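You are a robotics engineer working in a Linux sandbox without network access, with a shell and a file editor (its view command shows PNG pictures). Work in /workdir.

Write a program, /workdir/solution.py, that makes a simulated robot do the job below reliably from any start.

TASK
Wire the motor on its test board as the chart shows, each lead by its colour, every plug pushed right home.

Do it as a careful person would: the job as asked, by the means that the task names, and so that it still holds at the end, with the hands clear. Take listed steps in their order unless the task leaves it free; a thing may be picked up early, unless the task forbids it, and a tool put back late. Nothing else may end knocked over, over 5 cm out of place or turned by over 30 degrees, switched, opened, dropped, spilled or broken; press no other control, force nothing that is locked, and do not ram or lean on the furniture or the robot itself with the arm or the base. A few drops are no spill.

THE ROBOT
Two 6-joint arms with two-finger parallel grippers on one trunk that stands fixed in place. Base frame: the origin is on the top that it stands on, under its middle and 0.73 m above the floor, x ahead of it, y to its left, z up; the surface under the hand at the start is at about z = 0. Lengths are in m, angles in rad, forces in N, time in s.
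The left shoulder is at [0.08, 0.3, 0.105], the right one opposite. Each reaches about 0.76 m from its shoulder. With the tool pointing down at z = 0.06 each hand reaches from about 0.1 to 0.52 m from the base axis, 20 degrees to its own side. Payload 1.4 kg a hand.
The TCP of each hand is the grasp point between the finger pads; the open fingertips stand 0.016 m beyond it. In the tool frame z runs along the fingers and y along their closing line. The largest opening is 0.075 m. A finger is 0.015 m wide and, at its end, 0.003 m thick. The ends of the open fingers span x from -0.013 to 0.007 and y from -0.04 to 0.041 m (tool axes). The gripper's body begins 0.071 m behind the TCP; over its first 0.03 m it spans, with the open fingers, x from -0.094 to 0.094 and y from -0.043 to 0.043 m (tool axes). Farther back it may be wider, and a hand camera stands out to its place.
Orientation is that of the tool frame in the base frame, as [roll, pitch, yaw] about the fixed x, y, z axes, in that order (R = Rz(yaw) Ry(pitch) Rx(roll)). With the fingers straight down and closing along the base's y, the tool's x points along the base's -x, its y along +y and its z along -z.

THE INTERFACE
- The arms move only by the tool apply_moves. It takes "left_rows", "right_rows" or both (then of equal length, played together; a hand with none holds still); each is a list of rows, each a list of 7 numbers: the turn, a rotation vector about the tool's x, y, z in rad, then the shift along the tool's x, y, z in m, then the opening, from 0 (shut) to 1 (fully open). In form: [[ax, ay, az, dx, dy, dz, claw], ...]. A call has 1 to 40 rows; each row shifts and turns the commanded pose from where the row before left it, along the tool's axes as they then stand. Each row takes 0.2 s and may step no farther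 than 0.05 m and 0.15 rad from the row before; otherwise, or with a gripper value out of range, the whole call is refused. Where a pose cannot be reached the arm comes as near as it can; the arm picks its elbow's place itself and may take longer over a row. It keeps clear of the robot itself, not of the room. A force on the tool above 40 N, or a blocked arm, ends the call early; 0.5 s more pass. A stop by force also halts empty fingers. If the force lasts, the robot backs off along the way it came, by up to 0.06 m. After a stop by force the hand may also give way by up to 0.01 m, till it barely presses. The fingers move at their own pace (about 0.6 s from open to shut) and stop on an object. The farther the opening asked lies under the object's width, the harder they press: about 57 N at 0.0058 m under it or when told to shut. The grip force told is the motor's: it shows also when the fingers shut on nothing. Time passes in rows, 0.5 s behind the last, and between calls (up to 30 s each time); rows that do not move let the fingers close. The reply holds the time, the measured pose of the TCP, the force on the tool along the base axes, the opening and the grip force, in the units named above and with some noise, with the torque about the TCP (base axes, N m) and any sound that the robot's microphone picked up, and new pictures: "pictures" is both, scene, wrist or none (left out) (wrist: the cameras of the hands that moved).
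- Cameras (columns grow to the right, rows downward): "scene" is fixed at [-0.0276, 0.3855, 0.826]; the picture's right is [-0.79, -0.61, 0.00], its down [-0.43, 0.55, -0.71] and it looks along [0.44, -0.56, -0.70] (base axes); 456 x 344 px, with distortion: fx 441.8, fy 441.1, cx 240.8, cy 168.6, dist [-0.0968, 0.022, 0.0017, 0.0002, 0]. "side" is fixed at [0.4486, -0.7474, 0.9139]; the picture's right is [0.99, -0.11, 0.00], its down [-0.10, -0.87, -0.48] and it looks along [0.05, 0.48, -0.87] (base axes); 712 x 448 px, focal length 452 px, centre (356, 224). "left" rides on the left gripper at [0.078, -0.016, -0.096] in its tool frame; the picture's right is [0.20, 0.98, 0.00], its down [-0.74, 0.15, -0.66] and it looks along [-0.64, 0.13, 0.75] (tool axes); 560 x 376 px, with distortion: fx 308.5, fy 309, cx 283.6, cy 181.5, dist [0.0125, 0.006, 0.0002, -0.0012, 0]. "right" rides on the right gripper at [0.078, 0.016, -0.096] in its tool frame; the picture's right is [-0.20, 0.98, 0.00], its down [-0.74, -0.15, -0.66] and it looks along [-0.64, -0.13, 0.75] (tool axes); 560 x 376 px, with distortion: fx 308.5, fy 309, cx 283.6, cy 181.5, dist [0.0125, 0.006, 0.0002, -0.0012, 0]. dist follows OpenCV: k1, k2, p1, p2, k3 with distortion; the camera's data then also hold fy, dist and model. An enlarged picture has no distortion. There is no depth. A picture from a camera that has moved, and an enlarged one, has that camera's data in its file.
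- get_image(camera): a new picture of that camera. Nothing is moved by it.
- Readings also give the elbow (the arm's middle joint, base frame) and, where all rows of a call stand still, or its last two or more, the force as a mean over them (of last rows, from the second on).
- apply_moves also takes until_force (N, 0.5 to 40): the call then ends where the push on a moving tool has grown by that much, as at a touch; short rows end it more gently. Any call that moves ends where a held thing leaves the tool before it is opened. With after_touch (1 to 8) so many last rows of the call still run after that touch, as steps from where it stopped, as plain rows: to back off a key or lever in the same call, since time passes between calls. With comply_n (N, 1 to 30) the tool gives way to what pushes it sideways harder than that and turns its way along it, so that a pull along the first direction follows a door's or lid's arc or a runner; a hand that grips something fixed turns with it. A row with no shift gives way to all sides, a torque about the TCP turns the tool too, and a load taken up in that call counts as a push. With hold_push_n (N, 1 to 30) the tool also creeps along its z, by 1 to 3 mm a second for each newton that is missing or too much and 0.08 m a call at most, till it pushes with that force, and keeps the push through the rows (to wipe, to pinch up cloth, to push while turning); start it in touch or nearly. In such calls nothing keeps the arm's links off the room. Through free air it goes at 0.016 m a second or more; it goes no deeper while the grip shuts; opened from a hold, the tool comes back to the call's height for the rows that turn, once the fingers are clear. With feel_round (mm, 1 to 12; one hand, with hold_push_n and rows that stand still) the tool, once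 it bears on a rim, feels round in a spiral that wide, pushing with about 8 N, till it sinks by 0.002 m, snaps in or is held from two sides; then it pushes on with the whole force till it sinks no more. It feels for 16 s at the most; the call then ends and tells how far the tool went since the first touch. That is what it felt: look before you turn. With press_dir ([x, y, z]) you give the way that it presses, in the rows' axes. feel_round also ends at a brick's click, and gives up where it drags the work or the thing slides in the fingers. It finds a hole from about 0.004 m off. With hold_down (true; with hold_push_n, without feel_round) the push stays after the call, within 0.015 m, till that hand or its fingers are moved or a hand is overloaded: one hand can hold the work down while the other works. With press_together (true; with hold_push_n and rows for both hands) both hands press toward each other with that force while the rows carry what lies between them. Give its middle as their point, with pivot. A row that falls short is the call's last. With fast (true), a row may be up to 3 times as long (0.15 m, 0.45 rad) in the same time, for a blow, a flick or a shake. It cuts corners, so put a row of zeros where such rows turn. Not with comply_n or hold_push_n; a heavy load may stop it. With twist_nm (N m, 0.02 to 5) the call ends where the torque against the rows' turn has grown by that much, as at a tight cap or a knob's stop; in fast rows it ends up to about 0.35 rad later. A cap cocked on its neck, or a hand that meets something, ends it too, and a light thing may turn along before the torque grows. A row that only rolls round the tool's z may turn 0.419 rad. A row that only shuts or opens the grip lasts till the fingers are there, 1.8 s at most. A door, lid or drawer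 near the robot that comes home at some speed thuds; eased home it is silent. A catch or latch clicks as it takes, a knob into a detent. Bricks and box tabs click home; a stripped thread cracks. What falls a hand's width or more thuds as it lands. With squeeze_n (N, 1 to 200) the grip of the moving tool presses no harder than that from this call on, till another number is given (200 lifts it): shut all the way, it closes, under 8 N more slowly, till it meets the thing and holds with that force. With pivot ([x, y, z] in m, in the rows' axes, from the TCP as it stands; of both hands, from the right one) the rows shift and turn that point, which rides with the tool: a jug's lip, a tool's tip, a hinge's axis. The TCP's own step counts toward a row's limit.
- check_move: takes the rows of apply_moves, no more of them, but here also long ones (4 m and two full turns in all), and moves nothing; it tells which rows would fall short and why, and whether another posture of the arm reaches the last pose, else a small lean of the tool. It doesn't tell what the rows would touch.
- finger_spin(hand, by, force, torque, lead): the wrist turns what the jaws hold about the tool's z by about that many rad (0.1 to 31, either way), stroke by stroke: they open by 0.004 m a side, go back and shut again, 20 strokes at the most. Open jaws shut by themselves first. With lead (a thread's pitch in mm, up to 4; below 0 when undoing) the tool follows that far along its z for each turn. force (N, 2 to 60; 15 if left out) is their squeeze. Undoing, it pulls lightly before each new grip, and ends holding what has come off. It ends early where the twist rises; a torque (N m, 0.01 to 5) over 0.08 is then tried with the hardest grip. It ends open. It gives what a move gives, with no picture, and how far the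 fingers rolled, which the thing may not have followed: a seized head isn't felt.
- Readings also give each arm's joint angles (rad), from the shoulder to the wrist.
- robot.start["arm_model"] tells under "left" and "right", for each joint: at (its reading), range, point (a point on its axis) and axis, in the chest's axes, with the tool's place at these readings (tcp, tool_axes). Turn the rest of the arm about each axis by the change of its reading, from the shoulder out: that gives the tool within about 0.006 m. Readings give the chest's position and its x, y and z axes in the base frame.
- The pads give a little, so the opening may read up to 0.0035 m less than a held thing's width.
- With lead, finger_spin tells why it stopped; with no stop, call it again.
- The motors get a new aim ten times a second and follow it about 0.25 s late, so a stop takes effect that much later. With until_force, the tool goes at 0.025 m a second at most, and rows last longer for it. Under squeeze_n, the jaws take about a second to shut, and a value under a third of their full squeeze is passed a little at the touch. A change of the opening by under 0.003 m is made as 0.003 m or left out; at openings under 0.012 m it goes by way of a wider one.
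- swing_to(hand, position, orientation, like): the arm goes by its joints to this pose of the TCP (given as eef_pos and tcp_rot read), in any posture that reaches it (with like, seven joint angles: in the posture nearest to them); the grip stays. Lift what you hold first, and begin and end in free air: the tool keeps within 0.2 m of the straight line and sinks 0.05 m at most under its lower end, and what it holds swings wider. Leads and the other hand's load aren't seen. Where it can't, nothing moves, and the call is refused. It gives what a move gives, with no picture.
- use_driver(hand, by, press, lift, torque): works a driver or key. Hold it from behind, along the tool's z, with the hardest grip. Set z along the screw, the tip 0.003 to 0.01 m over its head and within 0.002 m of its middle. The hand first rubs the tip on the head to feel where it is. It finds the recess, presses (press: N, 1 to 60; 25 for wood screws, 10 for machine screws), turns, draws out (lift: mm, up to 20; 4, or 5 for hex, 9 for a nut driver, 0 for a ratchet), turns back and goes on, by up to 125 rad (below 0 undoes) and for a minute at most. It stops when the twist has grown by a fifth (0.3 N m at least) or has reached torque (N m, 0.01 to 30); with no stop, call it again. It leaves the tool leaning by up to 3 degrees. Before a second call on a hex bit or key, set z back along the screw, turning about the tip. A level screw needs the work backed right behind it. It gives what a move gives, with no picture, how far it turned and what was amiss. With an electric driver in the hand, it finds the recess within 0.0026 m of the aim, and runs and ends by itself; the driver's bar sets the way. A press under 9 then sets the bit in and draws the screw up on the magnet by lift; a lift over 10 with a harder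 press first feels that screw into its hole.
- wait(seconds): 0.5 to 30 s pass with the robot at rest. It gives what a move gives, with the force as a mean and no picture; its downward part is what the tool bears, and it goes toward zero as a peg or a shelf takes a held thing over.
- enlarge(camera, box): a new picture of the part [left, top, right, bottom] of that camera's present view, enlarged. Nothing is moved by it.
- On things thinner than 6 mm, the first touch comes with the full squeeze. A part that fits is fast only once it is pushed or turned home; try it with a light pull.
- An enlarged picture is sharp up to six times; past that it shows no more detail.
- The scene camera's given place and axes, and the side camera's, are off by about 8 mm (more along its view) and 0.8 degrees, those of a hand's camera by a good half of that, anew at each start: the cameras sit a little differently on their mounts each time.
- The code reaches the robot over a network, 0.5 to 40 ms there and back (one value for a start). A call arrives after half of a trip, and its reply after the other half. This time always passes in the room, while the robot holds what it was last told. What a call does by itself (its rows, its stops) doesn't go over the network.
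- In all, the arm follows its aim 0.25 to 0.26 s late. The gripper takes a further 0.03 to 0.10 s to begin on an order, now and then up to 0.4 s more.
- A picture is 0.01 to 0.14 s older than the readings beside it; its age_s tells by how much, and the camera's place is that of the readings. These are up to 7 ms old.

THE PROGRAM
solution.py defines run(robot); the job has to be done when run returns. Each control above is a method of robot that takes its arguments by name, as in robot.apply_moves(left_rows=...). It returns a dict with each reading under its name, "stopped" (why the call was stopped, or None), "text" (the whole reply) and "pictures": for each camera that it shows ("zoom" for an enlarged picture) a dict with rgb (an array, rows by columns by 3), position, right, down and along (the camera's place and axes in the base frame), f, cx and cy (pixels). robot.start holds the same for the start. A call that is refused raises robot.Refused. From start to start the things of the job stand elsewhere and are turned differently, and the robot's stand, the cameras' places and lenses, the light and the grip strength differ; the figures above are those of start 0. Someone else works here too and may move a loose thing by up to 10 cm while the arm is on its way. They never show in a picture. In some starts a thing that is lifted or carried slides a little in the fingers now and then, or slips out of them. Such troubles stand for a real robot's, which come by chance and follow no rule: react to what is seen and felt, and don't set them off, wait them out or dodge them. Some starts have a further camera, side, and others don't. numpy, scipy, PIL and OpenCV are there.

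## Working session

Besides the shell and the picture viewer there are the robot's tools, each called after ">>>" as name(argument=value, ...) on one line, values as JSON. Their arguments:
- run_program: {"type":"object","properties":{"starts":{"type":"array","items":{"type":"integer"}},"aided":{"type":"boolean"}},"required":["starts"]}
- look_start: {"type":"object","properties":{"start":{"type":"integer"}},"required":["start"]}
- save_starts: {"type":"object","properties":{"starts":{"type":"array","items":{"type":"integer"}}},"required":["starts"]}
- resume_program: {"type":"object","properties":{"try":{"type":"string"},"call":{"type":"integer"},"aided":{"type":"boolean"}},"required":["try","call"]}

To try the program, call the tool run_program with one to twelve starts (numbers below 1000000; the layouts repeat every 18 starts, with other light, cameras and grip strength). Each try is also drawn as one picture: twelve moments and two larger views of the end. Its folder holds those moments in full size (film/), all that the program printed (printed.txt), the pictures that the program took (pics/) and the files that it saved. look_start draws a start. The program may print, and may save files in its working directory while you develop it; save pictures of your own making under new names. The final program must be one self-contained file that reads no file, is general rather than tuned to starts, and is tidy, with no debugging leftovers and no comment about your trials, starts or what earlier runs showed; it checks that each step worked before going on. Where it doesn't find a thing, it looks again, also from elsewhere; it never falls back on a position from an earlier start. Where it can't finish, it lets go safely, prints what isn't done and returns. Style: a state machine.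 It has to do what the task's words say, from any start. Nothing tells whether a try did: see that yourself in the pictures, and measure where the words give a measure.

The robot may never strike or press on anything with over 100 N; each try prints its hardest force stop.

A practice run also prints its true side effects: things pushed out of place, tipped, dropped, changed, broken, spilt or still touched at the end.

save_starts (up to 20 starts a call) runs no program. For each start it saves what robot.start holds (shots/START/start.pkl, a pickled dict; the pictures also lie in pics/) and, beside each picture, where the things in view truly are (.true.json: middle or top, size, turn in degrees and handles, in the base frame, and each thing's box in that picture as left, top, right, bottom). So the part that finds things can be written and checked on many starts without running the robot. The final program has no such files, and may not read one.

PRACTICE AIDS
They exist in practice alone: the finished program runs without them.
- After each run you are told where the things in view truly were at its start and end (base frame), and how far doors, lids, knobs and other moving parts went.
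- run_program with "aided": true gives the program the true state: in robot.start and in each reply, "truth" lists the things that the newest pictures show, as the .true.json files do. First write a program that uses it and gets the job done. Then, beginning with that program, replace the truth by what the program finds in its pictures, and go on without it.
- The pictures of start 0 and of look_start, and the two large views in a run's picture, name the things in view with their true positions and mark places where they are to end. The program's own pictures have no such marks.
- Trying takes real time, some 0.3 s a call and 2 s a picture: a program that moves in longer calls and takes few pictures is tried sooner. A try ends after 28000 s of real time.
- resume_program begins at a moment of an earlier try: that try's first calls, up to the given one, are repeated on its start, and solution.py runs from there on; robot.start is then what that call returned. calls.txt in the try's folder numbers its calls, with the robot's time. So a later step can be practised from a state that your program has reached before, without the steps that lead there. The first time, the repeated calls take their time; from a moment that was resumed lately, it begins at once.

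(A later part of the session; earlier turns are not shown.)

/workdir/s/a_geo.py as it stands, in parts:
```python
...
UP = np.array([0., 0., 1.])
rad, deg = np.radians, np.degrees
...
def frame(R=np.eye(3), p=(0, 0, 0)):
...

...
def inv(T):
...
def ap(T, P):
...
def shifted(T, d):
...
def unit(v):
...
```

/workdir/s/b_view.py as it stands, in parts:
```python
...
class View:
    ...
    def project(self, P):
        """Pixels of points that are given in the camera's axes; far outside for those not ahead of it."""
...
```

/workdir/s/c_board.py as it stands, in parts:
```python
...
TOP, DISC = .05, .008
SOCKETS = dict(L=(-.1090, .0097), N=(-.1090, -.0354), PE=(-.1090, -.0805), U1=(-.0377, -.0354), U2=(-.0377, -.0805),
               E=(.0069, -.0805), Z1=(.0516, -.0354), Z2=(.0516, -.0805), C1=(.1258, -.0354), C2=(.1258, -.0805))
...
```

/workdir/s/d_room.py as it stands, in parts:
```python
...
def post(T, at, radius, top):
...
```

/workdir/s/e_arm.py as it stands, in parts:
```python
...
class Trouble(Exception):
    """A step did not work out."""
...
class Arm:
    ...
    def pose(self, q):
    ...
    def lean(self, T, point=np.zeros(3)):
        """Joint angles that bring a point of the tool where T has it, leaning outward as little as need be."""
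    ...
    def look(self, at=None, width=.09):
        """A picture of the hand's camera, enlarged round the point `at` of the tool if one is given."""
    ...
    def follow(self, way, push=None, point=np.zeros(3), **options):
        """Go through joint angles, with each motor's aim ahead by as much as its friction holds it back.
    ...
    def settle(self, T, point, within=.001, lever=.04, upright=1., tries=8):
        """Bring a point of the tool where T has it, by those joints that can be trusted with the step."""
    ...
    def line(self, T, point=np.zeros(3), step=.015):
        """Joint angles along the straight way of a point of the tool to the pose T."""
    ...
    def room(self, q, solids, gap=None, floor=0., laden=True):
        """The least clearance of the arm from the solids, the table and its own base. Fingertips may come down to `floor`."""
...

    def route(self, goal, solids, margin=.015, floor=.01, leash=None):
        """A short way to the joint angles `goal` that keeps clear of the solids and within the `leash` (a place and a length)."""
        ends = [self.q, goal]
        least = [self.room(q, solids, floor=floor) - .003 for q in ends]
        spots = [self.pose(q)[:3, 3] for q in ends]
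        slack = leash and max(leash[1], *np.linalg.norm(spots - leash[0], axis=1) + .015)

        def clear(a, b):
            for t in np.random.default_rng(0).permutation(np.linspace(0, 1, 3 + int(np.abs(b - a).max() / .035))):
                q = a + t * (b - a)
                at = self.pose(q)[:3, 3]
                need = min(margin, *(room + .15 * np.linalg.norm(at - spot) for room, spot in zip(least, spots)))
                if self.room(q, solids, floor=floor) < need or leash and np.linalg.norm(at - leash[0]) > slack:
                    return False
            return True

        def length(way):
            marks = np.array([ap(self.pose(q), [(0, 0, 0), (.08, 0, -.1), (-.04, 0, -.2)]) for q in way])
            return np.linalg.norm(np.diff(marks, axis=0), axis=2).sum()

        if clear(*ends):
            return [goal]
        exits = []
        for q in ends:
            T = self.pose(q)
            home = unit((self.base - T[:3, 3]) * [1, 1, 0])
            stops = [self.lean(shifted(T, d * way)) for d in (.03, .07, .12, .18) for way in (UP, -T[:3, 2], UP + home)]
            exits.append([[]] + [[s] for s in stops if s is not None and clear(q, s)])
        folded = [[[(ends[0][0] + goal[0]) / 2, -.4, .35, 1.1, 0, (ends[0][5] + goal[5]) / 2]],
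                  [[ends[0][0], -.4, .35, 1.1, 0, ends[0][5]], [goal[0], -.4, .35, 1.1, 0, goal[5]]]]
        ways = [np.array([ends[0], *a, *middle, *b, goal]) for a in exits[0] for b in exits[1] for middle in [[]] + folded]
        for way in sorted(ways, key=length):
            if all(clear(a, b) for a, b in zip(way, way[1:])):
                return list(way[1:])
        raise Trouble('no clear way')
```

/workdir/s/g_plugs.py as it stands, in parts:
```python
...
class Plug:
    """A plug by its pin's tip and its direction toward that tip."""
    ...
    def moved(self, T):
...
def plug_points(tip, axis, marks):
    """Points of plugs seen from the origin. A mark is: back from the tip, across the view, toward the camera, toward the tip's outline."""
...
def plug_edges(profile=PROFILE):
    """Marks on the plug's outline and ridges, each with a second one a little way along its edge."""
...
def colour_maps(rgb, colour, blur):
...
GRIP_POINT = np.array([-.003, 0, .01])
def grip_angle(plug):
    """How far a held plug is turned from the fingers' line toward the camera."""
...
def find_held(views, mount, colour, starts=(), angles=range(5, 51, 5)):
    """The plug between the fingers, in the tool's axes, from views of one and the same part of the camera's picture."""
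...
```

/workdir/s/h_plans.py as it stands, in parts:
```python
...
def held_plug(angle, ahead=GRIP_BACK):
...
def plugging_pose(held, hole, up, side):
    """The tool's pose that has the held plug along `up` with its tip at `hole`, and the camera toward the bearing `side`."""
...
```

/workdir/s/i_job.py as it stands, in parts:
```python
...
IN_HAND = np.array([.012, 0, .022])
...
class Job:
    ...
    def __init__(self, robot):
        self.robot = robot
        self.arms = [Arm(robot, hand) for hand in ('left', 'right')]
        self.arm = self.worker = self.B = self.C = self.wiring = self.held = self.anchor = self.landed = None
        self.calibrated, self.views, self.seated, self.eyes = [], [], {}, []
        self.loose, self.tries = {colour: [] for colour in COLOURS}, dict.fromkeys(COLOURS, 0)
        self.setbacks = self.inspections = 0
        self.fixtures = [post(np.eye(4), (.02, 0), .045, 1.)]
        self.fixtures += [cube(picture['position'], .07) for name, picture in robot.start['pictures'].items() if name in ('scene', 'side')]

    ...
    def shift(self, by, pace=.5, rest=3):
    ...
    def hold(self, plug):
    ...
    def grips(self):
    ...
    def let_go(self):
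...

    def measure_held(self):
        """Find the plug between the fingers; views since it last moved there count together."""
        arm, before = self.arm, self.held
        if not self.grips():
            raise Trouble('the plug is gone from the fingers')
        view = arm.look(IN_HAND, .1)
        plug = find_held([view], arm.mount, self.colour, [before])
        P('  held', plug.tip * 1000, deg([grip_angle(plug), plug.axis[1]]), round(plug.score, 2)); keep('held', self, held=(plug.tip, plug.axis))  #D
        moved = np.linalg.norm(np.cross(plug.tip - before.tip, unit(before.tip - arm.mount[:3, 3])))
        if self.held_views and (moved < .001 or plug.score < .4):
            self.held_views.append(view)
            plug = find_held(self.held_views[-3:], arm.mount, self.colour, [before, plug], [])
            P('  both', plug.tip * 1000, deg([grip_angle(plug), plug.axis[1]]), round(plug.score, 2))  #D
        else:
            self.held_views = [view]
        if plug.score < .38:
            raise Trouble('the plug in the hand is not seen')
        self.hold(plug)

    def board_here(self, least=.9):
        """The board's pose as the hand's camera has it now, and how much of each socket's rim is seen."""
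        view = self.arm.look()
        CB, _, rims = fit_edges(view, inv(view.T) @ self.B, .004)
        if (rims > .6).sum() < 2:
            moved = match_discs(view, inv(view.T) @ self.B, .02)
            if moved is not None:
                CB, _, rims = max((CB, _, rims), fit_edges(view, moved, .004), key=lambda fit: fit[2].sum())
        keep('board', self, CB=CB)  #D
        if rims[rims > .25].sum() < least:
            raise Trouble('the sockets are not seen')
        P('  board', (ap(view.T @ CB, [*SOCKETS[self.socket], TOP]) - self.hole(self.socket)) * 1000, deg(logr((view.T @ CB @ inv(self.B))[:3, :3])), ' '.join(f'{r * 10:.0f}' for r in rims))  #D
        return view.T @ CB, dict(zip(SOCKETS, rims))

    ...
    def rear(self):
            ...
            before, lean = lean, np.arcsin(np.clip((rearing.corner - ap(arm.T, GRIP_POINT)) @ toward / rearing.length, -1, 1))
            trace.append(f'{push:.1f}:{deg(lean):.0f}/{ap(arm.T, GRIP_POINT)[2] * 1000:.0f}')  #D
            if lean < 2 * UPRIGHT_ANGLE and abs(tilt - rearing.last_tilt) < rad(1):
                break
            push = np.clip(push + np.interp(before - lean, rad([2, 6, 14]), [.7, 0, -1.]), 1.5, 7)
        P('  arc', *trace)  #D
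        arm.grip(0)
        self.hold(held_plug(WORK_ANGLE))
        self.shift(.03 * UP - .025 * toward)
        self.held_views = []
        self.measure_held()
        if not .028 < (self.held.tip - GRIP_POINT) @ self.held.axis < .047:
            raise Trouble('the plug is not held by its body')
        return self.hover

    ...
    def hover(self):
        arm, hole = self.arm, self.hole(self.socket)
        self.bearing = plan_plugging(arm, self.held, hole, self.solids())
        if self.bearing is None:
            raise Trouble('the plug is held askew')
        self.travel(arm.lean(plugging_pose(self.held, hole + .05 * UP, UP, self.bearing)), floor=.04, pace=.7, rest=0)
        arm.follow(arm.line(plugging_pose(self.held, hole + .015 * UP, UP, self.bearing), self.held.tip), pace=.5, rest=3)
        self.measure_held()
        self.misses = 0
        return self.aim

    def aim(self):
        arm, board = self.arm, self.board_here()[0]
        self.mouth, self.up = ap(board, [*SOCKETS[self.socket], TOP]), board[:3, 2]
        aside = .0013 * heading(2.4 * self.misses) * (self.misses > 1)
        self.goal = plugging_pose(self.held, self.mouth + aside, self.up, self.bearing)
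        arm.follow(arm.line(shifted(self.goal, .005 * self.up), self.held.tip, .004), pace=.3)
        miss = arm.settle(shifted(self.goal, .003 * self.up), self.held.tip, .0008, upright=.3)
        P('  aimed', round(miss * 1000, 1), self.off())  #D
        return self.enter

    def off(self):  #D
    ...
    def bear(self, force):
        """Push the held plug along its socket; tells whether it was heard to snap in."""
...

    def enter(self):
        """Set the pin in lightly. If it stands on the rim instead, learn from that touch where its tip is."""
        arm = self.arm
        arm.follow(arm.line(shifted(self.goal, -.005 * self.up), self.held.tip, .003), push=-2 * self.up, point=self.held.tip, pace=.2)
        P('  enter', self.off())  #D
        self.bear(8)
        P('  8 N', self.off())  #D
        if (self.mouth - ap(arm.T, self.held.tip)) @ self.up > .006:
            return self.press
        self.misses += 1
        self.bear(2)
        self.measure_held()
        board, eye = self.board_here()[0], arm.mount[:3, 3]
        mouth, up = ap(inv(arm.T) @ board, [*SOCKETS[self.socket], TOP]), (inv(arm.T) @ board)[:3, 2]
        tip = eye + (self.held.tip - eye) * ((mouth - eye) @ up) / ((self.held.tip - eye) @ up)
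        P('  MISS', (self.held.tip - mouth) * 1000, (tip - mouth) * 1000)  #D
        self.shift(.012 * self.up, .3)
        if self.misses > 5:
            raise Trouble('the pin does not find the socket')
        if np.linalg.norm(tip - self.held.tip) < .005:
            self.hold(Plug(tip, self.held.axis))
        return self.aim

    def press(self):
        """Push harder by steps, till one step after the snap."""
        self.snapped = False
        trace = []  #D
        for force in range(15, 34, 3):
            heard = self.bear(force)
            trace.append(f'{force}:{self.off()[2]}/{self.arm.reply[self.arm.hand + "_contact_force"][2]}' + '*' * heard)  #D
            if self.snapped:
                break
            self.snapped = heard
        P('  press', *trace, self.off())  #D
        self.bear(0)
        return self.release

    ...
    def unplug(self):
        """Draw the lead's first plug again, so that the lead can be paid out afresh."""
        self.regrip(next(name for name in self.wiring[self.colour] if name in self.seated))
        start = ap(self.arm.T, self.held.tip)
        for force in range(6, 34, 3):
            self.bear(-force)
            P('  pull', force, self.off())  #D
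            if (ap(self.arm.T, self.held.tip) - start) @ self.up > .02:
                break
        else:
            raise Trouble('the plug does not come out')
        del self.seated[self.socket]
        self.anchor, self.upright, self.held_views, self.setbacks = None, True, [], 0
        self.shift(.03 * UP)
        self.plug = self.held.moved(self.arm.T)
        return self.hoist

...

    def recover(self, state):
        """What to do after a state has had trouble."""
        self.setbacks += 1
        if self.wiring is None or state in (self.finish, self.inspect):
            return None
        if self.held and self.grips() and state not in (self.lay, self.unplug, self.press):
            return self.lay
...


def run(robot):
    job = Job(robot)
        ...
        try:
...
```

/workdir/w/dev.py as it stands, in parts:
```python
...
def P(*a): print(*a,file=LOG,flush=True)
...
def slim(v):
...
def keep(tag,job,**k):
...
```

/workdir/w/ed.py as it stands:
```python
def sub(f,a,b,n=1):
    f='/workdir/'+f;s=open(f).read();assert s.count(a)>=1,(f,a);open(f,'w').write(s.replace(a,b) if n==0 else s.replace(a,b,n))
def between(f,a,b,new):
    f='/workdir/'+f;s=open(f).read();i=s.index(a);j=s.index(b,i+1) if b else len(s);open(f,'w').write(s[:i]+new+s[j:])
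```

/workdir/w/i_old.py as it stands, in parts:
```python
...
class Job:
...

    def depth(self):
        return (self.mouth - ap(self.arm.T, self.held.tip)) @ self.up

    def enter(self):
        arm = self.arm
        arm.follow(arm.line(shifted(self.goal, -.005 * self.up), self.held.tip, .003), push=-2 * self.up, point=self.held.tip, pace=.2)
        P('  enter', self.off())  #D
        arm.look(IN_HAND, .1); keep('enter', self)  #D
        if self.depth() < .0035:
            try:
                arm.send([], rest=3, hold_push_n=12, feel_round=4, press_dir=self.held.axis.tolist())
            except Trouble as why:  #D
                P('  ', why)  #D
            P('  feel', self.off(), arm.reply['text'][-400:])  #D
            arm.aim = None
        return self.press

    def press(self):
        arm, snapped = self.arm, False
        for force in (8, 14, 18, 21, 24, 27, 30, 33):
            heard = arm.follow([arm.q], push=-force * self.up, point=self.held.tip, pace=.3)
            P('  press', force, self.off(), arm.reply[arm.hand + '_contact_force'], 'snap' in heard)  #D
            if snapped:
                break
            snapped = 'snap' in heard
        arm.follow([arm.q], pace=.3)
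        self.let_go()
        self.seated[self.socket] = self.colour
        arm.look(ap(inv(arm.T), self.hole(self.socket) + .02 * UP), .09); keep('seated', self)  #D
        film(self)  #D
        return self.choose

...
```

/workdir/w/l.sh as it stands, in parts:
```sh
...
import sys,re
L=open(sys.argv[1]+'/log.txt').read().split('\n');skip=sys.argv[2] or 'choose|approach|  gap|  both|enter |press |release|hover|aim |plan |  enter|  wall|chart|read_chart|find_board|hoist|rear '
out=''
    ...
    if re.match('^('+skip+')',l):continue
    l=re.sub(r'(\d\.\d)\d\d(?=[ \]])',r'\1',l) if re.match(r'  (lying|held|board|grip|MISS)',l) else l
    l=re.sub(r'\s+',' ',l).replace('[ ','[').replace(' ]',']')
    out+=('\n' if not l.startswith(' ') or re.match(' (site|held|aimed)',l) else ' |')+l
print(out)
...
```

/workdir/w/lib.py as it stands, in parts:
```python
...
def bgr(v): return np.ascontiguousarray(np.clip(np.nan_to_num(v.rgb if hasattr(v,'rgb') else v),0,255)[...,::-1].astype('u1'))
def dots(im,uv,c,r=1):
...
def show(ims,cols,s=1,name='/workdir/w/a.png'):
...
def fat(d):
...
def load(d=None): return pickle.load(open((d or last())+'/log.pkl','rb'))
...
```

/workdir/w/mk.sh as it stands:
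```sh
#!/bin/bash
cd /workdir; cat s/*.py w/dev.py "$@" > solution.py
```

View /workdir/w/a.png

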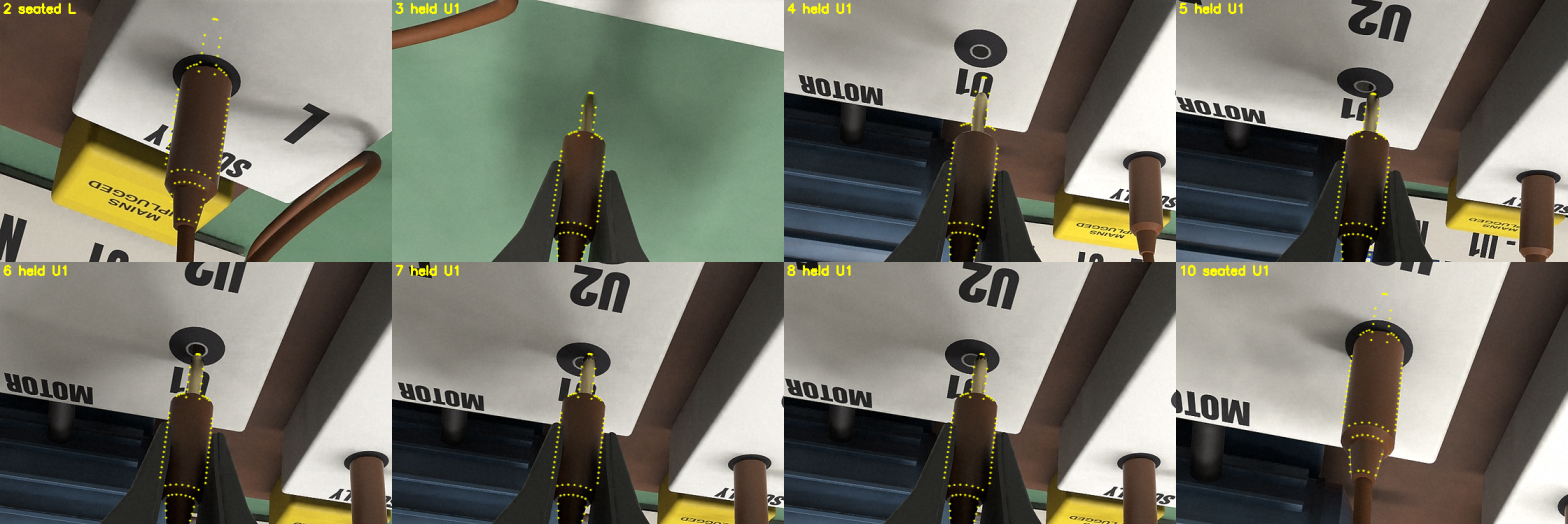

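```bash
cd /workdir; python3 - <<'E'
exec(open('w/ed.py').read())
between('s/e_arm.py',"    def route(",None,'''    def route(self, goal, solids, margin=.015, floor=.01, leash=None):
        """A short way to the joint angles `goal` that keeps clear of the solids and within the `leash` (a place and a length)."""
        ends = [self.q, goal]
        least = [self.room(q, solids, floor=floor) - .003 for q in ends]
        spots = [self.pose(q)[:3, 3] for q in ends]
        slack = leash and max(leash[1], *np.linalg.norm(spots - leash[0], axis=1) + .015)

        def clear(a, b, widening):
            for t in np.random.default_rng(0).permutation(np.linspace(0, 1, 3 + int(np.abs(b - a).max() / .035))):
                q = a + t * (b - a)
                at = self.pose(q)[:3, 3]
                need = min(margin, *(room + widening * np.linalg.norm(at - spot) for room, spot in zip(least, spots)))
                if self.room(q, solids, floor=floor) < need or leash and np.linalg.norm(at - leash[0]) > slack:
                    return False
            return True

        def length(way):
            marks = np.array([ap(self.pose(q), [(0, 0, 0), (.08, 0, -.1), (-.04, 0, -.2)]) for q in way])
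            return np.linalg.norm(np.diff(marks, axis=0), axis=2).sum()

        def exits(q, widening):
            T = self.pose(q)
            home = unit((self.base - T[:3, 3]) * [1, 1, 0])
            stops = [self.lean(shifted(T, d * way)) for d in (.03, .07, .12, .18) for way in (UP, -T[:3, 2], UP + home)]
            stops += [self.lean(shifted(T, .1 * way + .05 * UP)) for way in (np.cross(UP, home), np.cross(home, UP), -home)]
            return [[]] + [[stop] for stop in stops if stop is not None and clear(q, stop, widening)]

        folded = [[[(ends[0][0] + goal[0]) / 2, -.4, .35, 1.1, 0, (ends[0][5] + goal[5]) / 2]],
                  [[ends[0][0], -.4, .35, 1.1, 0, ends[0][5]], [goal[0], -.4, .35, 1.1, 0, goal[5]]]]
        for widening in (.15, .02, 0):
            if clear(*ends, widening):
                return [goal]
            first, last = (exits(q, widening) for q in ends)
            for way in sorted((np.array([ends[0], *a, *middle, *b, goal]) for a in first for b in last for middle in [[]] + folded), key=length):
                if all(clear(a, b, widening) for a, b in zip(way, way[1:])):
                    return list(way[1:])
        raise Trouble('no clear way')
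''')
sub('s/i_job.py',"self.fixtures = [post(np.eye(4), (.02, 0), .045, 1.)]","self.fixtures = [post(np.eye(4), (.02, 0), .032, 1.), post(np.eye(4), (.02, 0), .05, .03)]")
between('s/i_job.py',"    def measure_held(self):","    def board_here",'''    def look_in_hand(self):
        if not self.grips():
            raise Trouble('the plug is gone from the fingers')
        return self.arm.look(IN_HAND, .1)

    def measure_held(self, *views):
        """Find the plug between the fingers; the views since it last moved there count together."""
        mount = self.arm.mount
        plug = find_held(views, mount, self.colour, [self.held])
        P('  held', plug.tip * 1000, deg([grip_angle(plug), plug.axis[1]]), round(plug.score, 2)); keep('held', self, held=(plug.tip, plug.axis), before=(self.held.tip, self.held.axis), views=[slim(v) for v in views[:-1]])  #D
        joint = self.held_views and find_held([*self.held_views[:2], *views], mount, self.colour, [self.held], [])
        if joint: P('  joint', joint.tip * 1000, deg([grip_angle(joint), joint.axis[1]]), round(joint.score, 2))  #D
        if joint and joint.score > plug.score - .06:
            plug, self.held_views = joint, [*self.held_views, *views]
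        else:
            self.held_views = list(views)
        if plug.score < .38:
            raise Trouble('the plug in the hand is not seen')
        self.hold(plug)

''')
sub('s/i_job.py',"""        self.shift(.03 * UP - .025 * toward)
        self.held_views = []
        self.measure_held()
""","""        self.shift(.015 * UP - .025 * toward)
        self.held_views, first = [], self.look_in_hand()
        self.shift(.03 * UP)
        self.measure_held(first, self.look_in_hand())
""")
sub('s/i_job.py',"""floor=.04, pace=.7, rest=0)
        arm.follow(arm.line(plugging_pose(self.held, hole + .015 * UP, UP, self.bearing), self.held.tip), pace=.5, rest=3)
        self.measure_held()
""","""floor=.04, pace=.7)
        first = self.look_in_hand()
        arm.follow(arm.line(plugging_pose(self.held, hole + .015 * UP, UP, self.bearing), self.held.tip), pace=.5, rest=3)
        self.measure_held(first, self.look_in_hand())
""")
between('s/i_job.py',"    def enter(self):","    def press(self):",'''    def depth(self):
        return (self.mouth - ap(self.arm.T, self.held.tip)) @ self.up

    def enter(self):
        """Set the pin in lightly. If it stands on the rim instead, learn from that touch where its tip is."""
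        arm, sunk = self.arm, shifted(self.goal, -.004 * self.up)
        arm.follow(arm.line(sunk, self.held.tip, .003), pace=.2)
        trace = [self.off()[:3]]  #D
        for _ in range(3):
            if self.depth() < .0025:
                arm.settle(sunk, self.held.tip, .0005, upright=.3, tries=1)
                trace.append(self.off()[:3])  #D
        self.bear(8)
        P('  entry', *trace, '8N', self.off())  #D
        if self.depth() > .006:
            return self.press
        self.misses += 1
        self.bear(2)
        first, board = self.look_in_hand(), inv(arm.T) @ self.board_here()[0]
        self.shift(.015 * self.up, .3)
        self.measure_held(first, self.look_in_hand())
        mouth, up, eye = ap(board, [*SOCKETS[self.socket], TOP]), board[:3, 2], arm.mount[:3, 3]
        tip = eye + (self.held.tip - eye) * ((mouth - eye) @ up) / ((self.held.tip - eye) @ up)
        P('  MISS', (self.held.tip - mouth) * 1000, (tip - mouth) * 1000)  #D
        if self.misses > 5:
            raise Trouble('the pin does not find the socket')
        if np.linalg.norm(tip - self.held.tip) < .003 and np.linalg.norm(tip - mouth) > .002:
            self.hold(Plug(tip, self.held.axis))
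        return self.aim

''')
sub('s/i_job.py',"shifted(self.goal, .003 * self.up), self.held.tip, .0008, upright=.3)","shifted(self.goal, .0025 * self.up), self.held.tip, .0008, upright=.3)")
sub('s/i_job.py',"        self.anchor, self.upright, self.held_views, self.setbacks = None, True, [], 0","        self.anchor, self.upright, self.held_views, self.setbacks = None, True, [], 0")
# recovery moves may themselves fail
between('s/i_job.py',"    def recover(self, state):","def run(robot):",'''    def drop(self):
        self.let_go()
        return self.choose

    def recover(self, state):
        """The state that follows when one has had trouble."""
        self.setbacks += 1
        if self.wiring is None or state in (self.finish, self.inspect):
            return None
        if self.held and self.grips() and state not in (self.lay, self.unplug, self.press, self.drop):
            return self.lay
        if self.arm.gap == 0:
            return self.drop
        if self.anchor is not None and state != self.unplug and self.setbacks % 3 == 0:
            return self.unplug
        return self.choose


''')
E
sed -i "s/'choose|approach|  gap|  both|enter |press |release|hover|aim |plan |  enter|  wall|/'choose|approach|  gap|enter |press |release|hover|aim |plan |pick |  wall|/; s/ (site|held|aimed)/ (site|aimed)/; s/(lying|held|board/(lying|held|joint|board/" w/l.sh
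echo "STOP=5" > w/o.py; bash w/mk.sh w/o.py
```

```text
(no output)
```

>>> run_program(starts=[13,0])

```text
start 13: the program ran to its end; ended at 53 s after 35 calls; force stops 0; side effects: none; picture: runs/038_start13/film.png
truly, at the start (base frame, m): brown lead middle [0.406, -0.268, 0.002]; brown plug middle [0.396, -0.154, 0.006], turned 2.0 degrees; brown plug middle [0.432, -0.157, 0.006], turned -2.0 degrees; blue lead middle [0.194, -0.201, 0.003]; blue plug middle [0.134, -0.103, 0.006], turned 23.0 degrees; blue plug middle [0.167, -0.09, 0.006], turned 21.0 degrees; green lead middle [0.532, -0.261, 0.002]; green plug middle [0.486, -0.156, 0.006], turned 21.0 degrees; green plug middle [0.52, -0.147, 0.006], turned 17.0 degrees; red lead middle [0.359, -0.196, 0.002]; red plug middle [0.343, -0.082, 0.006], turned 62.0 degrees; red plug middle [0.379, -0.083, 0.006], turned 173.0 degrees; white lead middle [0.239, -0.214, 0.003]; white plug middle [0.227, -0.1, 0.006], turned 1.0 degrees; white plug middle [0.262, -0.102, 0.006], turned -3.0 degrees; motor test board middle [0.292, 0.136, 0.048], turned -90.0 degrees
truly, at the end (base frame, m): brown lead middle [0.406, -0.268, 0.002]; brown plug middle [0.396, -0.154, 0.006], turned 2.0 degrees; brown plug middle [0.432, -0.157, 0.006], turned -2.0 degrees; blue lead middle [0.194, -0.201, 0.003]; blue plug middle [0.134, -0.103, 0.006], turned 23.0 degrees; blue plug middle [0.167, -0.09, 0.006], turned 21.0 degrees; green lead middle [0.532, -0.261, 0.002]; green plug middle [0.486, -0.156, 0.006], turned 21.0 degrees; green plug middle [0.52, -0.147, 0.006], turned 17.0 degrees; red lead middle [0.359, -0.196, 0.002]; red plug middle [0.343, -0.082, 0.006], turned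 62.0 degrees; red plug middle [0.379, -0.083, 0.006], turned 173.0 degrees; white lead middle [0.239, -0.214, 0.003]; white plug middle [0.227, -0.1, 0.006], turned 1.0 degrees; white plug middle [0.262, -0.102, 0.006], turned -3.0 degrees; motor test board middle [0.292, 0.136, 0.048], turned -90.0 degrees

start 0: the program ran to its end; ended at 392 s after 358 calls; force stops 0; side effects: none; picture: runs/038_start0/film.png
truly, at the start (base frame, m): brown lead middle [0.694, -0.322, 0.002]; brown plug middle [0.597, -0.26, 0.006], turned 55.0 degrees; brown plug middle [0.621, -0.233, 0.006], turned 50.0 degrees; blue lead middle [0.467, -0.482, 0.002]; blue plug middle [0.357, -0.451, 0.006], turned 67.0 degrees; blue plug middle [0.372, -0.418, 0.006], turned 67.0 degrees; green lead middle [0.72, -0.214, 0.002]; green plug middle [0.657, -0.118, 0.006], turned 30.0 degrees; green plug middle [0.69, -0.103, 0.006], turned 26.0 degrees; red lead middle [0.623, -0.364, 0.002]; red plug middle [0.53, -0.297, 0.006], turned 117.0 degrees; red plug middle [0.555, -0.272, 0.006], turned -141.0 degrees; white lead middle [0.555, -0.437, 0.002]; white plug middle [0.476, -0.354, 0.006], turned 41.0 degrees; white plug middle [0.505, -0.334, 0.006], turned 37.0 degrees; motor test board middle [0.353, -0.159, 0.048], turned -47.0 degrees
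truly, at the end (base frame, m): brown lead middle [0.274, 0.009, 0.025]; brown plug middle [0.2, -0.013, 0.006], turned -171.0 degrees; brown plug middle [0.213, -0.027, 0.006], turned 0.0 degrees; blue lead middle [0.467, -0.482, 0.002]; blue plug middle [0.357, -0.451, 0.006], turned 67.0 degrees; blue plug middle [0.372, -0.418, 0.006], turned 67.0 degrees; green lead middle [0.72, -0.214, 0.002]; green plug middle [0.657, -0.118, 0.006], turned 29.0 degrees; green plug middle [0.69, -0.103, 0.006], turned 26.0 degrees; red lead middle [0.623, -0.364, 0.002]; red plug middle [0.53, -0.297, 0.006], turned 117.0 degrees; red plug middle [0.555, -0.272, 0.006], turned -141.0 degrees; white lead middle [0.555, -0.437, 0.002]; white plug middle [0.476, -0.354, 0.006], turned 41.0 degrees; white plug middle [0.505, -0.334, 0.006], turned 37.0 degrees; motor test board middle [0.353, -0.159, 0.048], turned -47.0 degrees
```

```bash
cd /workdir; bash w/l.sh '*_start13' '  lying|  board|choose|approach|  gap|enter |press |release|hover|aim |plan |pick |  wall|chart|read_chart|find_board|hoist|rear '
```

```text
/workdir/runs/038_start13

cal left 9 0.79 True [-0.754 -0.126 -1.866 -0.98 -0.08 0.127] [0.297 0.131] -91.59117653875272
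TROUBLE the chart is not read
cpu 15.268491379
```

```bash
cd /workdir; head -4 runs/038_start13/log.txt; bash w/l.sh '*_start0' '  board|choose|approach|  gap|enter |press |release|hover|aim |plan |pick |read_chart|find_board|hoist|rear '; python3 w/f.py 038_start0 film 5 .5
```

```text
find_board   call 0
cal left 9 0.79 True [-0.754 -0.126 -1.866 -0.98  -0.08   0.127] [0.297 0.131] -91.59117653875272
read_chart  None call 34
chart 0.76 [0.578 0.122 0.   ] -89.75771159433408 None
/workdir/runs/038_start0

cal right 8 1.01 True [-0.486 0.363 0.1 0.054 2.632 0.096] [0.354 -0.155] -46.76210395700787
chart 0.76 [0.481 0.085 0.] -37.13641299881004 {'brown': ['L', 'U1'], 'blue': ['U2', 'N'], 'green': ['PE', 'E'], 'red': ['C1', 'Z1'], 'white': ['Z2', 'C2']}
seek brown L call 31 | plan right [0.245 0.109 0.006] -175 1.57 1 [0. 0. 25.] | lying [2.1 -2.6 -0.] 1 1.7 fit [-3.9 4.4 3.94] [-0.3 -0.2] 0.63 | lying [4.9 -7.2 -3.94] 1 1.62 fit [-5.2 6.0 3.9] [-0.7 -0.2] 0.64 | grip 0.0103 [-6.2 0.37 13.3] 115 | spot [-0.32 0.02 0.]
lay brown L call 82 | laid [-0.24 -0.06 0.006] 25
seek brown L call 91 | plan right [-0.249 -0.043 0.006] -41 1.69 1 [0. 0. 0.] | lying [-1.5 0.3 0.] 0 1.75 fit [-0.8 -3.0 6.7] [2.61 -3.7] 0.58 | lying [-0.1 2.2 -6.7] 1 1.74 fit [-0.7 -2.9 7.2] [-0.7 -3.9] 0.57 | grip 0.0106 [-4.2 -5.1 8.0] 86
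 site [-0.167 0.025 0.002] 0 [68. 18.134] | wall [2.6 -2.5] | arc 3.5:58/19 3.0:47/24 2.4:37/29 1.9:30/31 1.7:29/32 2.4:20/34 2.1:14/35 | held [2.5 -1.1 51.1] [14.8 -0.8] 0.48 | held [3.4 -1.2 50.3] [20.2 -0.0] 0.46 | joint [0.9 -1.6 54.7] [17.17 -0.2] 0.48
 aimed 0.3 [-0.2 0.1 -3. 0.1 -0. 0.] | entry [-0.6 -1.1 3.7] 8N [3.6 3.3 13.2 1.3 -1.3 0.1] | press 15:13.9/14.2 18:14.2/16.4 21:14.5/19.8 24:16.7/22.6 27:19.5/23.3 30:19.9/27.8 33:20.0/29.7 [6.7 6. 20. 2.2 -2.3 0.2] | out L 15.0 0.18
seek brown U1 call 176 | plan right [-0.263 0.047 0.006] -166 1.53 1 [0. 0. 0.] | lying [-1.2 -10.0 0.] -7 1.78 fit [-1.6 2.4 8.8] [1.7 -4.3] 0.6 | lying [3.1 -3.69 -8.8] -2 1.79 fit [-3.0 3.7 8.9] [1.8 -4.9] 0.61 | grip 0.0106 [-3.6 1.8 7.1] 85
 site [-0.167 -0.005 0.002] 0 [68. 17.143] | wall [3.6 -2.5]
TROUBLE a move was stopped: stopped in row 3 (right hand): the held thing left the tool; the commanded pose is now the measured one
drop brown U1 call 220
seek brown U1 call 224 | plan right [-0.205 0.112 0.006] -123 1.79 1 [0. 0. 20.] | lying [1.1 -3.8 0.] 0 1.79 fit [-6.9 0.1 6.8] [1.43 -0.4] 0.57 | lying [5.7 0.9 -6.8] -1 1.76 fit [-7.5 -0.3 8.3] [1.4 0.2] 0.62 | grip 0.0106 [-5.6 -0.3 11.1] 105
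 site [-0.167 -0.02 0.002] 0 [84. 20.721] | wall [1.5 -8.1]
TROUBLE a move was stopped: stopped in row 4 (right hand): the held thing left the tool; the commanded pose is now the measured one
drop brown U1 call 296
seek brown U1 call 300 | plan right [-0.205 -0.003 0.006] -44 1.58 1 [0. 0. 0.] | lying [0.4 -8.45 0.] -2 1.56 fit [-0.14 -0.1 5.5] [1.5 -1.6] 0.58 | lying [-13.3 18.8 -5.5] 6 1.59 fit [-0.2 -4.45 7.0] [2.5 -0.8] 0.61
TROUBLE the plug is not where it was
unplug brown U1 call 321 | out L 8.3 0.0
TROUBLE the grip missed the plug
drop brown L call 331
seek brown U1 call 334 | plan right [-0.199 -0.006 0.006] -45 1.51 1 [0. 0. 0.] | lying [-2.1 0.1 0.] 0 1.58 fit [-0.1 -1.4 6.3] [1.1 -0.4] 0.57 | lying [-14.7 18.1 -6.3] 6 1.59 fit [-0.0 -4.2 6.8] [2.7 -0.5] 0.6
TROUBLE the plug is not where it was
seek brown U1 call 346 | plan right [-0.2 -0.012 0.006] -43 1.61 1 [0. 0. 0.] | lying [2.7 2.0 0.] -2 1.6 fit [-0.0 -0.6 6.3] [1.1 -0.0] 0.6 | lying [-13.6 19.3 -6.3] 7 1.62 fit [-0.28 -4.8 6.9] [2.1 1.2] 0.59
TROUBLE the plug is not where it was
cpu 46.539873136

/workdir/runs/038_start0 14
```

View /workdir/w/a.png

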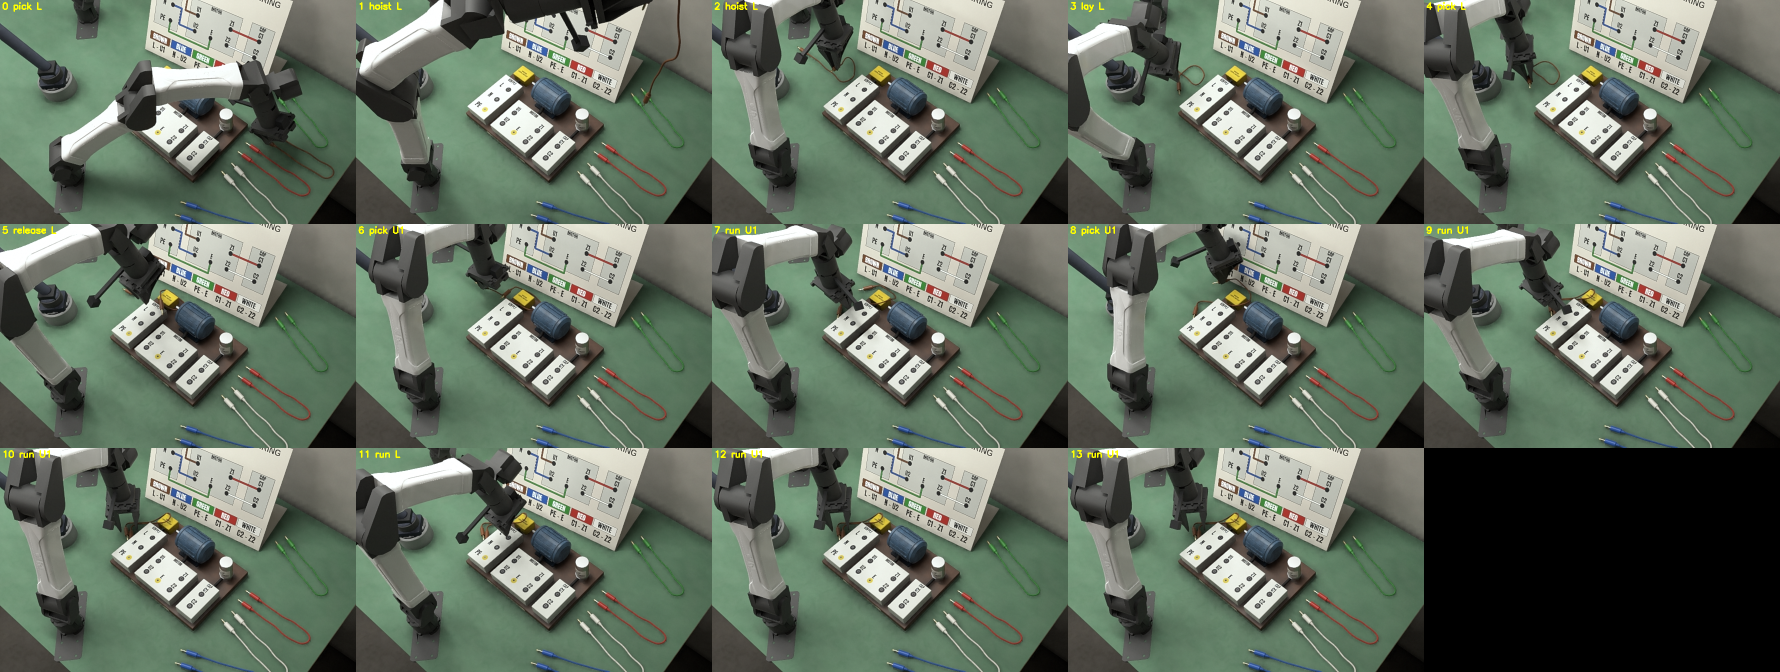

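```bash
cd /workdir; python3 w/f.py 038_start0 lying,picked,held,board,seated 4 .7 3,4,5,6,7,8,9,10,12,13,16,18; grep board runs/038_start0/log.txt | tail -3
```

```text
/workdir/runs/038_start0 25
  board [-0.09   0.766  2.791] [ 1.058 -0.145 -0.177] 10 6 0 10 0 0 0 0 0 0
  board [-0.681  1.709  2.847] [0.901 0.066 0.11 ] 10 0 0 8 0 0 0 0 0 0
  board [-0.476  1.642  2.67 ] [ 1.003  0.042 -0.154] 10 0 0 6 0 0 0 0 0 0
```

View /workdir/w/a.png

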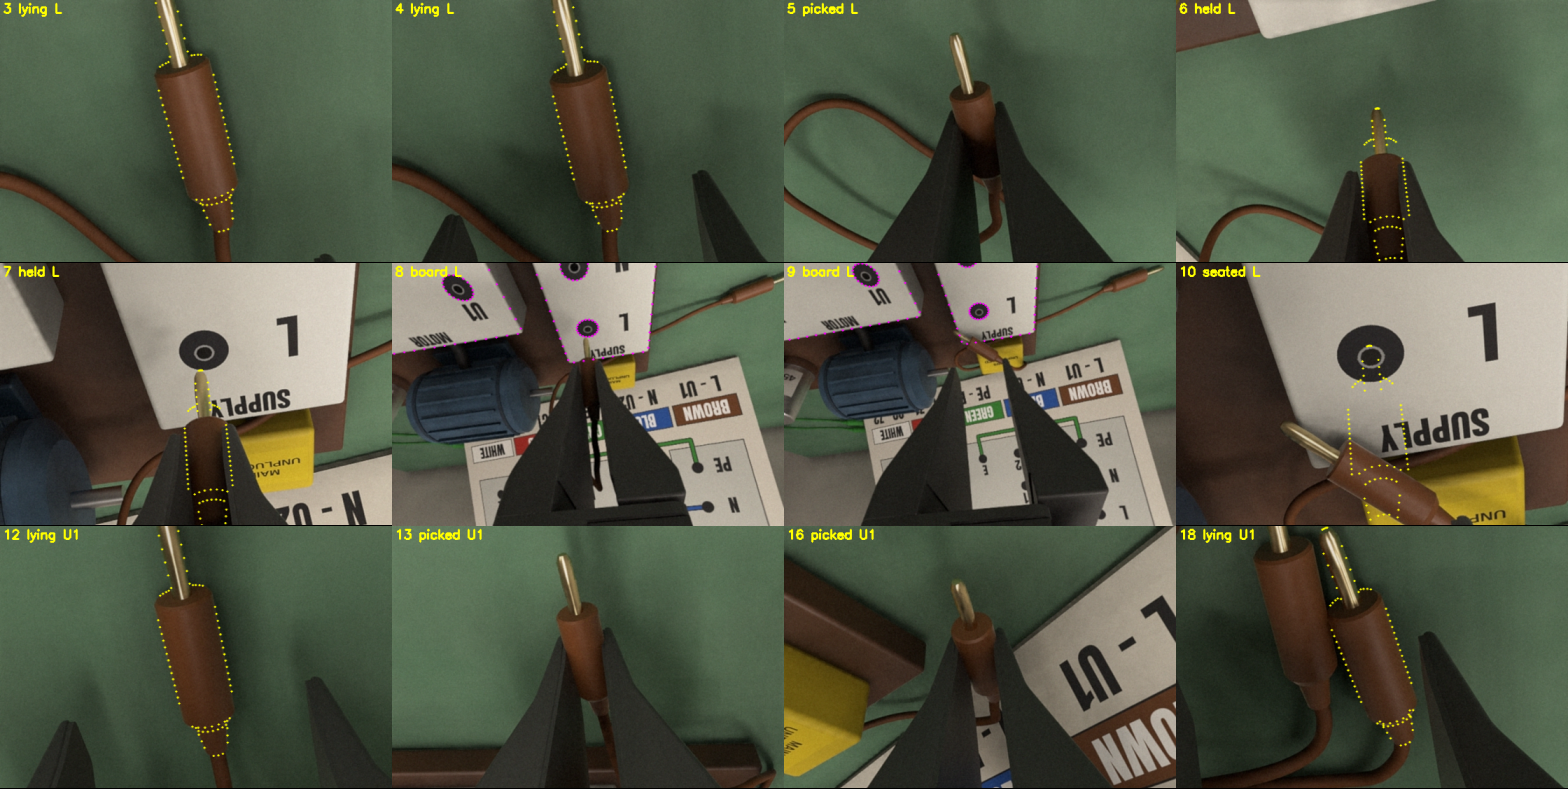

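```bash
cd /workdir; grep -n "rear " runs/038_start0/log.txt; cat > w/c2.py <<'E'
exec(open('/workdir/w/lib.py').read())
d=glob.glob(f'/workdir/runs/{sys.argv[1]}*')[0]
C,A=pickle.load(open(d+'/calls.pkl','rb'));R=load(d);B=R[[i for i,r in enumerate(R) if 'B' in r][-1]]['B']
for lo,hi in np.reshape([int(x) for x in sys.argv[2:]],(-1,2)):
  for n,name,k,odd,r in C:
    if lo<=n<=hi:
        h='left' if 'left_rows' in k or k.get('hand')=='left' else 'right'
        T=inv(B)@frame(Rot.from_euler('xyz',r[h+'_tcp_rot']).as_matrix(),r[h+'_eef_pos'])
        print(n,k.get(h+'_rows',name),k.get('squeeze_n',''),(ap(T,GRIP_POINT)*1000).round(1),deg(np.arcsin(-T[2,0])).round(1),(np.array(r[h+'_contact_force'])@B[:3,:3]).round(),r[h+'_finger_gap'],r[h+'_gripper_force'],' '.join(odd)[:60])
  print()
E
python3 w/c2.py 038_start0 120 148 200 220 255 296
```

```text
17:rear brown L call 82
30:rear brown L call 111
58:rear brown U1 call 196
73:rear brown U1 call 256
120 5  [-193.2   25.3   18.6] 16.0 [-3.  0. -1.] 0.0114 5.1 
122 3  [-189.3   25.9   23.5] 15.5 [-4.  0.  1.] 0.0114 5.2 
124 4  [-184.8   26.    28.3] 16.0 [-2.  0.  0.] 0.0114 4.6 
126 8  [-181.2   26.1   31.1] 9.6 [-2. -1.  0.] 0.0114 5.1 
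128 6  [-180.7   25.9   32.4] 5.3 [-2. -1.  0.] 0.0114 4.7 
130 5  [-176.1   25.7   34.6] 4.1 [-3. -1.  1.] 0.0114 5.2 
132 5  [-172.6   27.2   36.2] 4.0 [-3. -0.  2.] 0.0114 4.7 
133 5 200 [-172.5   27.1   36.2] 4.0 [-5. -0.  2.] 0.0106 56.9 
135 7  [-194.2   27.4   51.4] 3.0 [ 0. -1. -0.] 0.0106 57.4 
138 7  [-193.1   26.5   77.9] 2.8 [ 1.  0. -1.] 0.0106 57.3 
141 26  [-103.9    6.8  140.9] 15.4 [0. 1. 1.] 0.0106 56.9 
144 6  [-103.3    5.4  105.1] 15.2 [-0.  2.  1.] 0.0106 57.3 
148 4  [-104.5    1.7  102.7] 18.6 [1. 2. 1.] 0.0106 57.1 

200 6  [-200.1   -2.2   16.3] 14.8 [-1. -0.  1.] 0.0106 57.2 
202 7  [-197.2   -1.1   16.7] 15.3 [-3.  0.  0.] 0.0106 56.7 
203 5 1 [-197.3   -1.2   16.7] 15.4 [-4.  1.  0.] 0.0114 5.5 
205 6  [-193.8   -1.5   21.5] 15.0 [-3. -1.  0.] 0.0114 4.7 
207 4  [-188.9   -1.9   27.1] 14.6 [-3.  0.  0.] 0.0114 5.3 
209 4  [-186.4   -1.9   29.8] 15.6 [-3. -1. -1.] 0.0114 4.8 
211 8  [-185.2   -2.    32.3] 8.8 [-3. -1. -1.] 0.0114 5.3 
213 6  [-184.8   -2.2   32.5] 5.4 [-3. -1.  1.] 0.0114 5.2 
215 6  [-182.1   -1.6   34.4] 4.6 [-2. -1.  1.] 0.0114 5.4 
217 4  [-178.5   -2.1   35.3] 4.3 [-5.  1.  2.] 0.0114 5.3 
219 3  [-164.2   -0.2   37.4] 2.1 [-1. -0.  0.] 0.0 19.1 

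258 27  [-202.   -13.5   41.7] 17.2 [0. 3. 1.] 0.0106 57.0 
259 swing_to  [-201.6  -12.4   41.7] 17.3 [0. 1. 0.] 0.0106 57.1 
261 7  [-199.2  -14.2   14.9] 17.2 [ 0. -0.  8.] 0.0106 56.9 
262 swing_to  [-199.   -13.6   15.5] 17.2 [-0. -0.  5.] 0.0106 56.6 
264 3  [-199.7  -13.8   15.4] 17.4 [ 0. -0.  8.] 0.0106 56.5 
265 swing_to  [-199.2  -13.5   15.8] 17.3 [0. 1. 4.] 0.0106 56.6 
267 3  [-199.5  -12.2   15.1] 17.2 [ 1. -2.  6.] 0.0106 57.0 
269 3  [-200.7  -12.8   12.3] 17.3 [0. 1. 9.] 0.0106 57.1 
270 swing_to  [-200.4  -12.2   13.1] 17.2 [0. 0. 4.] 0.0106 56.9 
272 6  [-195.4  -12.2   12.7] 18.6 [-3. -1.  7.] 0.0106 56.8 
273 5 1 [-195.1  -12.1   12.3] 18.9 [-3. -1.  5.] 0.0114 6.2 
275 5  [-194.6  -13.8   11.9] 18.6 [-3.  1.  6.] 0.0114 6.2 
277 6  [-193.9  -13.1   15.2] 18.6 [-5.  0. -2.] 0.0114 6.0 
279 4  [-193.1  -13.4   17.4] 18.4 [-5.  0. -2.] 0.0114 4.5 
281 4  [-192.   -13.3   20.6] 19.0 [-3.  0. -1.] 0.0114 4.9 
283 4  [-190.2  -13.7   23.9] 18.8 [-5.  0.  0.] 0.0114 5.7 
285 4  [-188.   -13.9   24.9] 18.6 [-5. -2.  2.] 0.0114 4.3 
287 5  [-183.6  -14.3   27.2] 18.2 [-4. -0.  0.] 0.0114 4.4 
289 7  [-179.   -15.2   29.5] 11.5 [-3. -1.  1.] 0.0114 4.7 
291 7  [-178.7  -15.3   30.2] 6.0 [-2. -1.  1.] 0.0114 5.1 
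293 6  [-176.   -14.7   33.6] 4.6 [-3. -0. -0.] 0.0114 4.7 
295 4  [-164.2  -12.2   36.2] 2.3 [-0.  0. -0.] 0.0 19.3 
```

```bash
cd /workdir; cat > w/t14.py <<'E'
exec(open('w/lib.py').read())
R=[r for r in load('runs/038_start0') if r['tag']=='held'];ims=[]
for r in R:
    vs=[fat(v) for v in r['views']]+[fat(r['v'])]
    for a,ah in ((25,.031),(30,.029),(35,.028),(42,.026)):
        p=find_held(vs,r['mount'],r['colour'],[held_plug(rad(a),ah)],[]);print(a,p.tip*1000,deg(grip_angle(p)).round(1),p.score.round(2),np.cross(p.tip-GRIP_POINT,p.axis)[1].round(4),((p.tip-GRIP_POINT)@p.axis).round(4))
        if a==35:
            im=bgr(vs[-1].whole*1.5);q=p.moved(inv(r['mount']));dots(im,vs[-1].project(plug_points(q.tip,q.axis,plug_edges()[0])),(0,255,255));ims.append(im[100:,180:400])
    ims.append(bgr(np.dstack([*colour_maps(vs[-1].whole,'brown',2),0*vs[-1].whole[...,0]])*255)[100:,180:400])
show(ims,4,1.6)
E
python3 w/t14.py
```

```text
25 [ 6.2995 -0.5018 44.3686] 31.9 0.47 0.0103 0.0341
30 [ 9.1294  0.2662 38.7811] 29.2 0.43 0.0034 0.031
35 [ 9.1751  0.2293 38.7027] 29.2 0.42 0.0034 0.031
42 [13.4945  0.8763 40.2124] 35.4 0.33 0.0041 0.0342
25 [ 9.2238 -0.5964 47.3597] 35.9 0.34 0.012 0.0374
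30 [11.9977  0.0434 41.6609] 35.5 0.42 0.0062 0.0345
35 [11.9589  0.0375 41.7724] 35.7 0.41 0.0064 0.0345
42 [12.7425  0.5195 40.0205] 34.0 0.38 0.0037 0.0337
```

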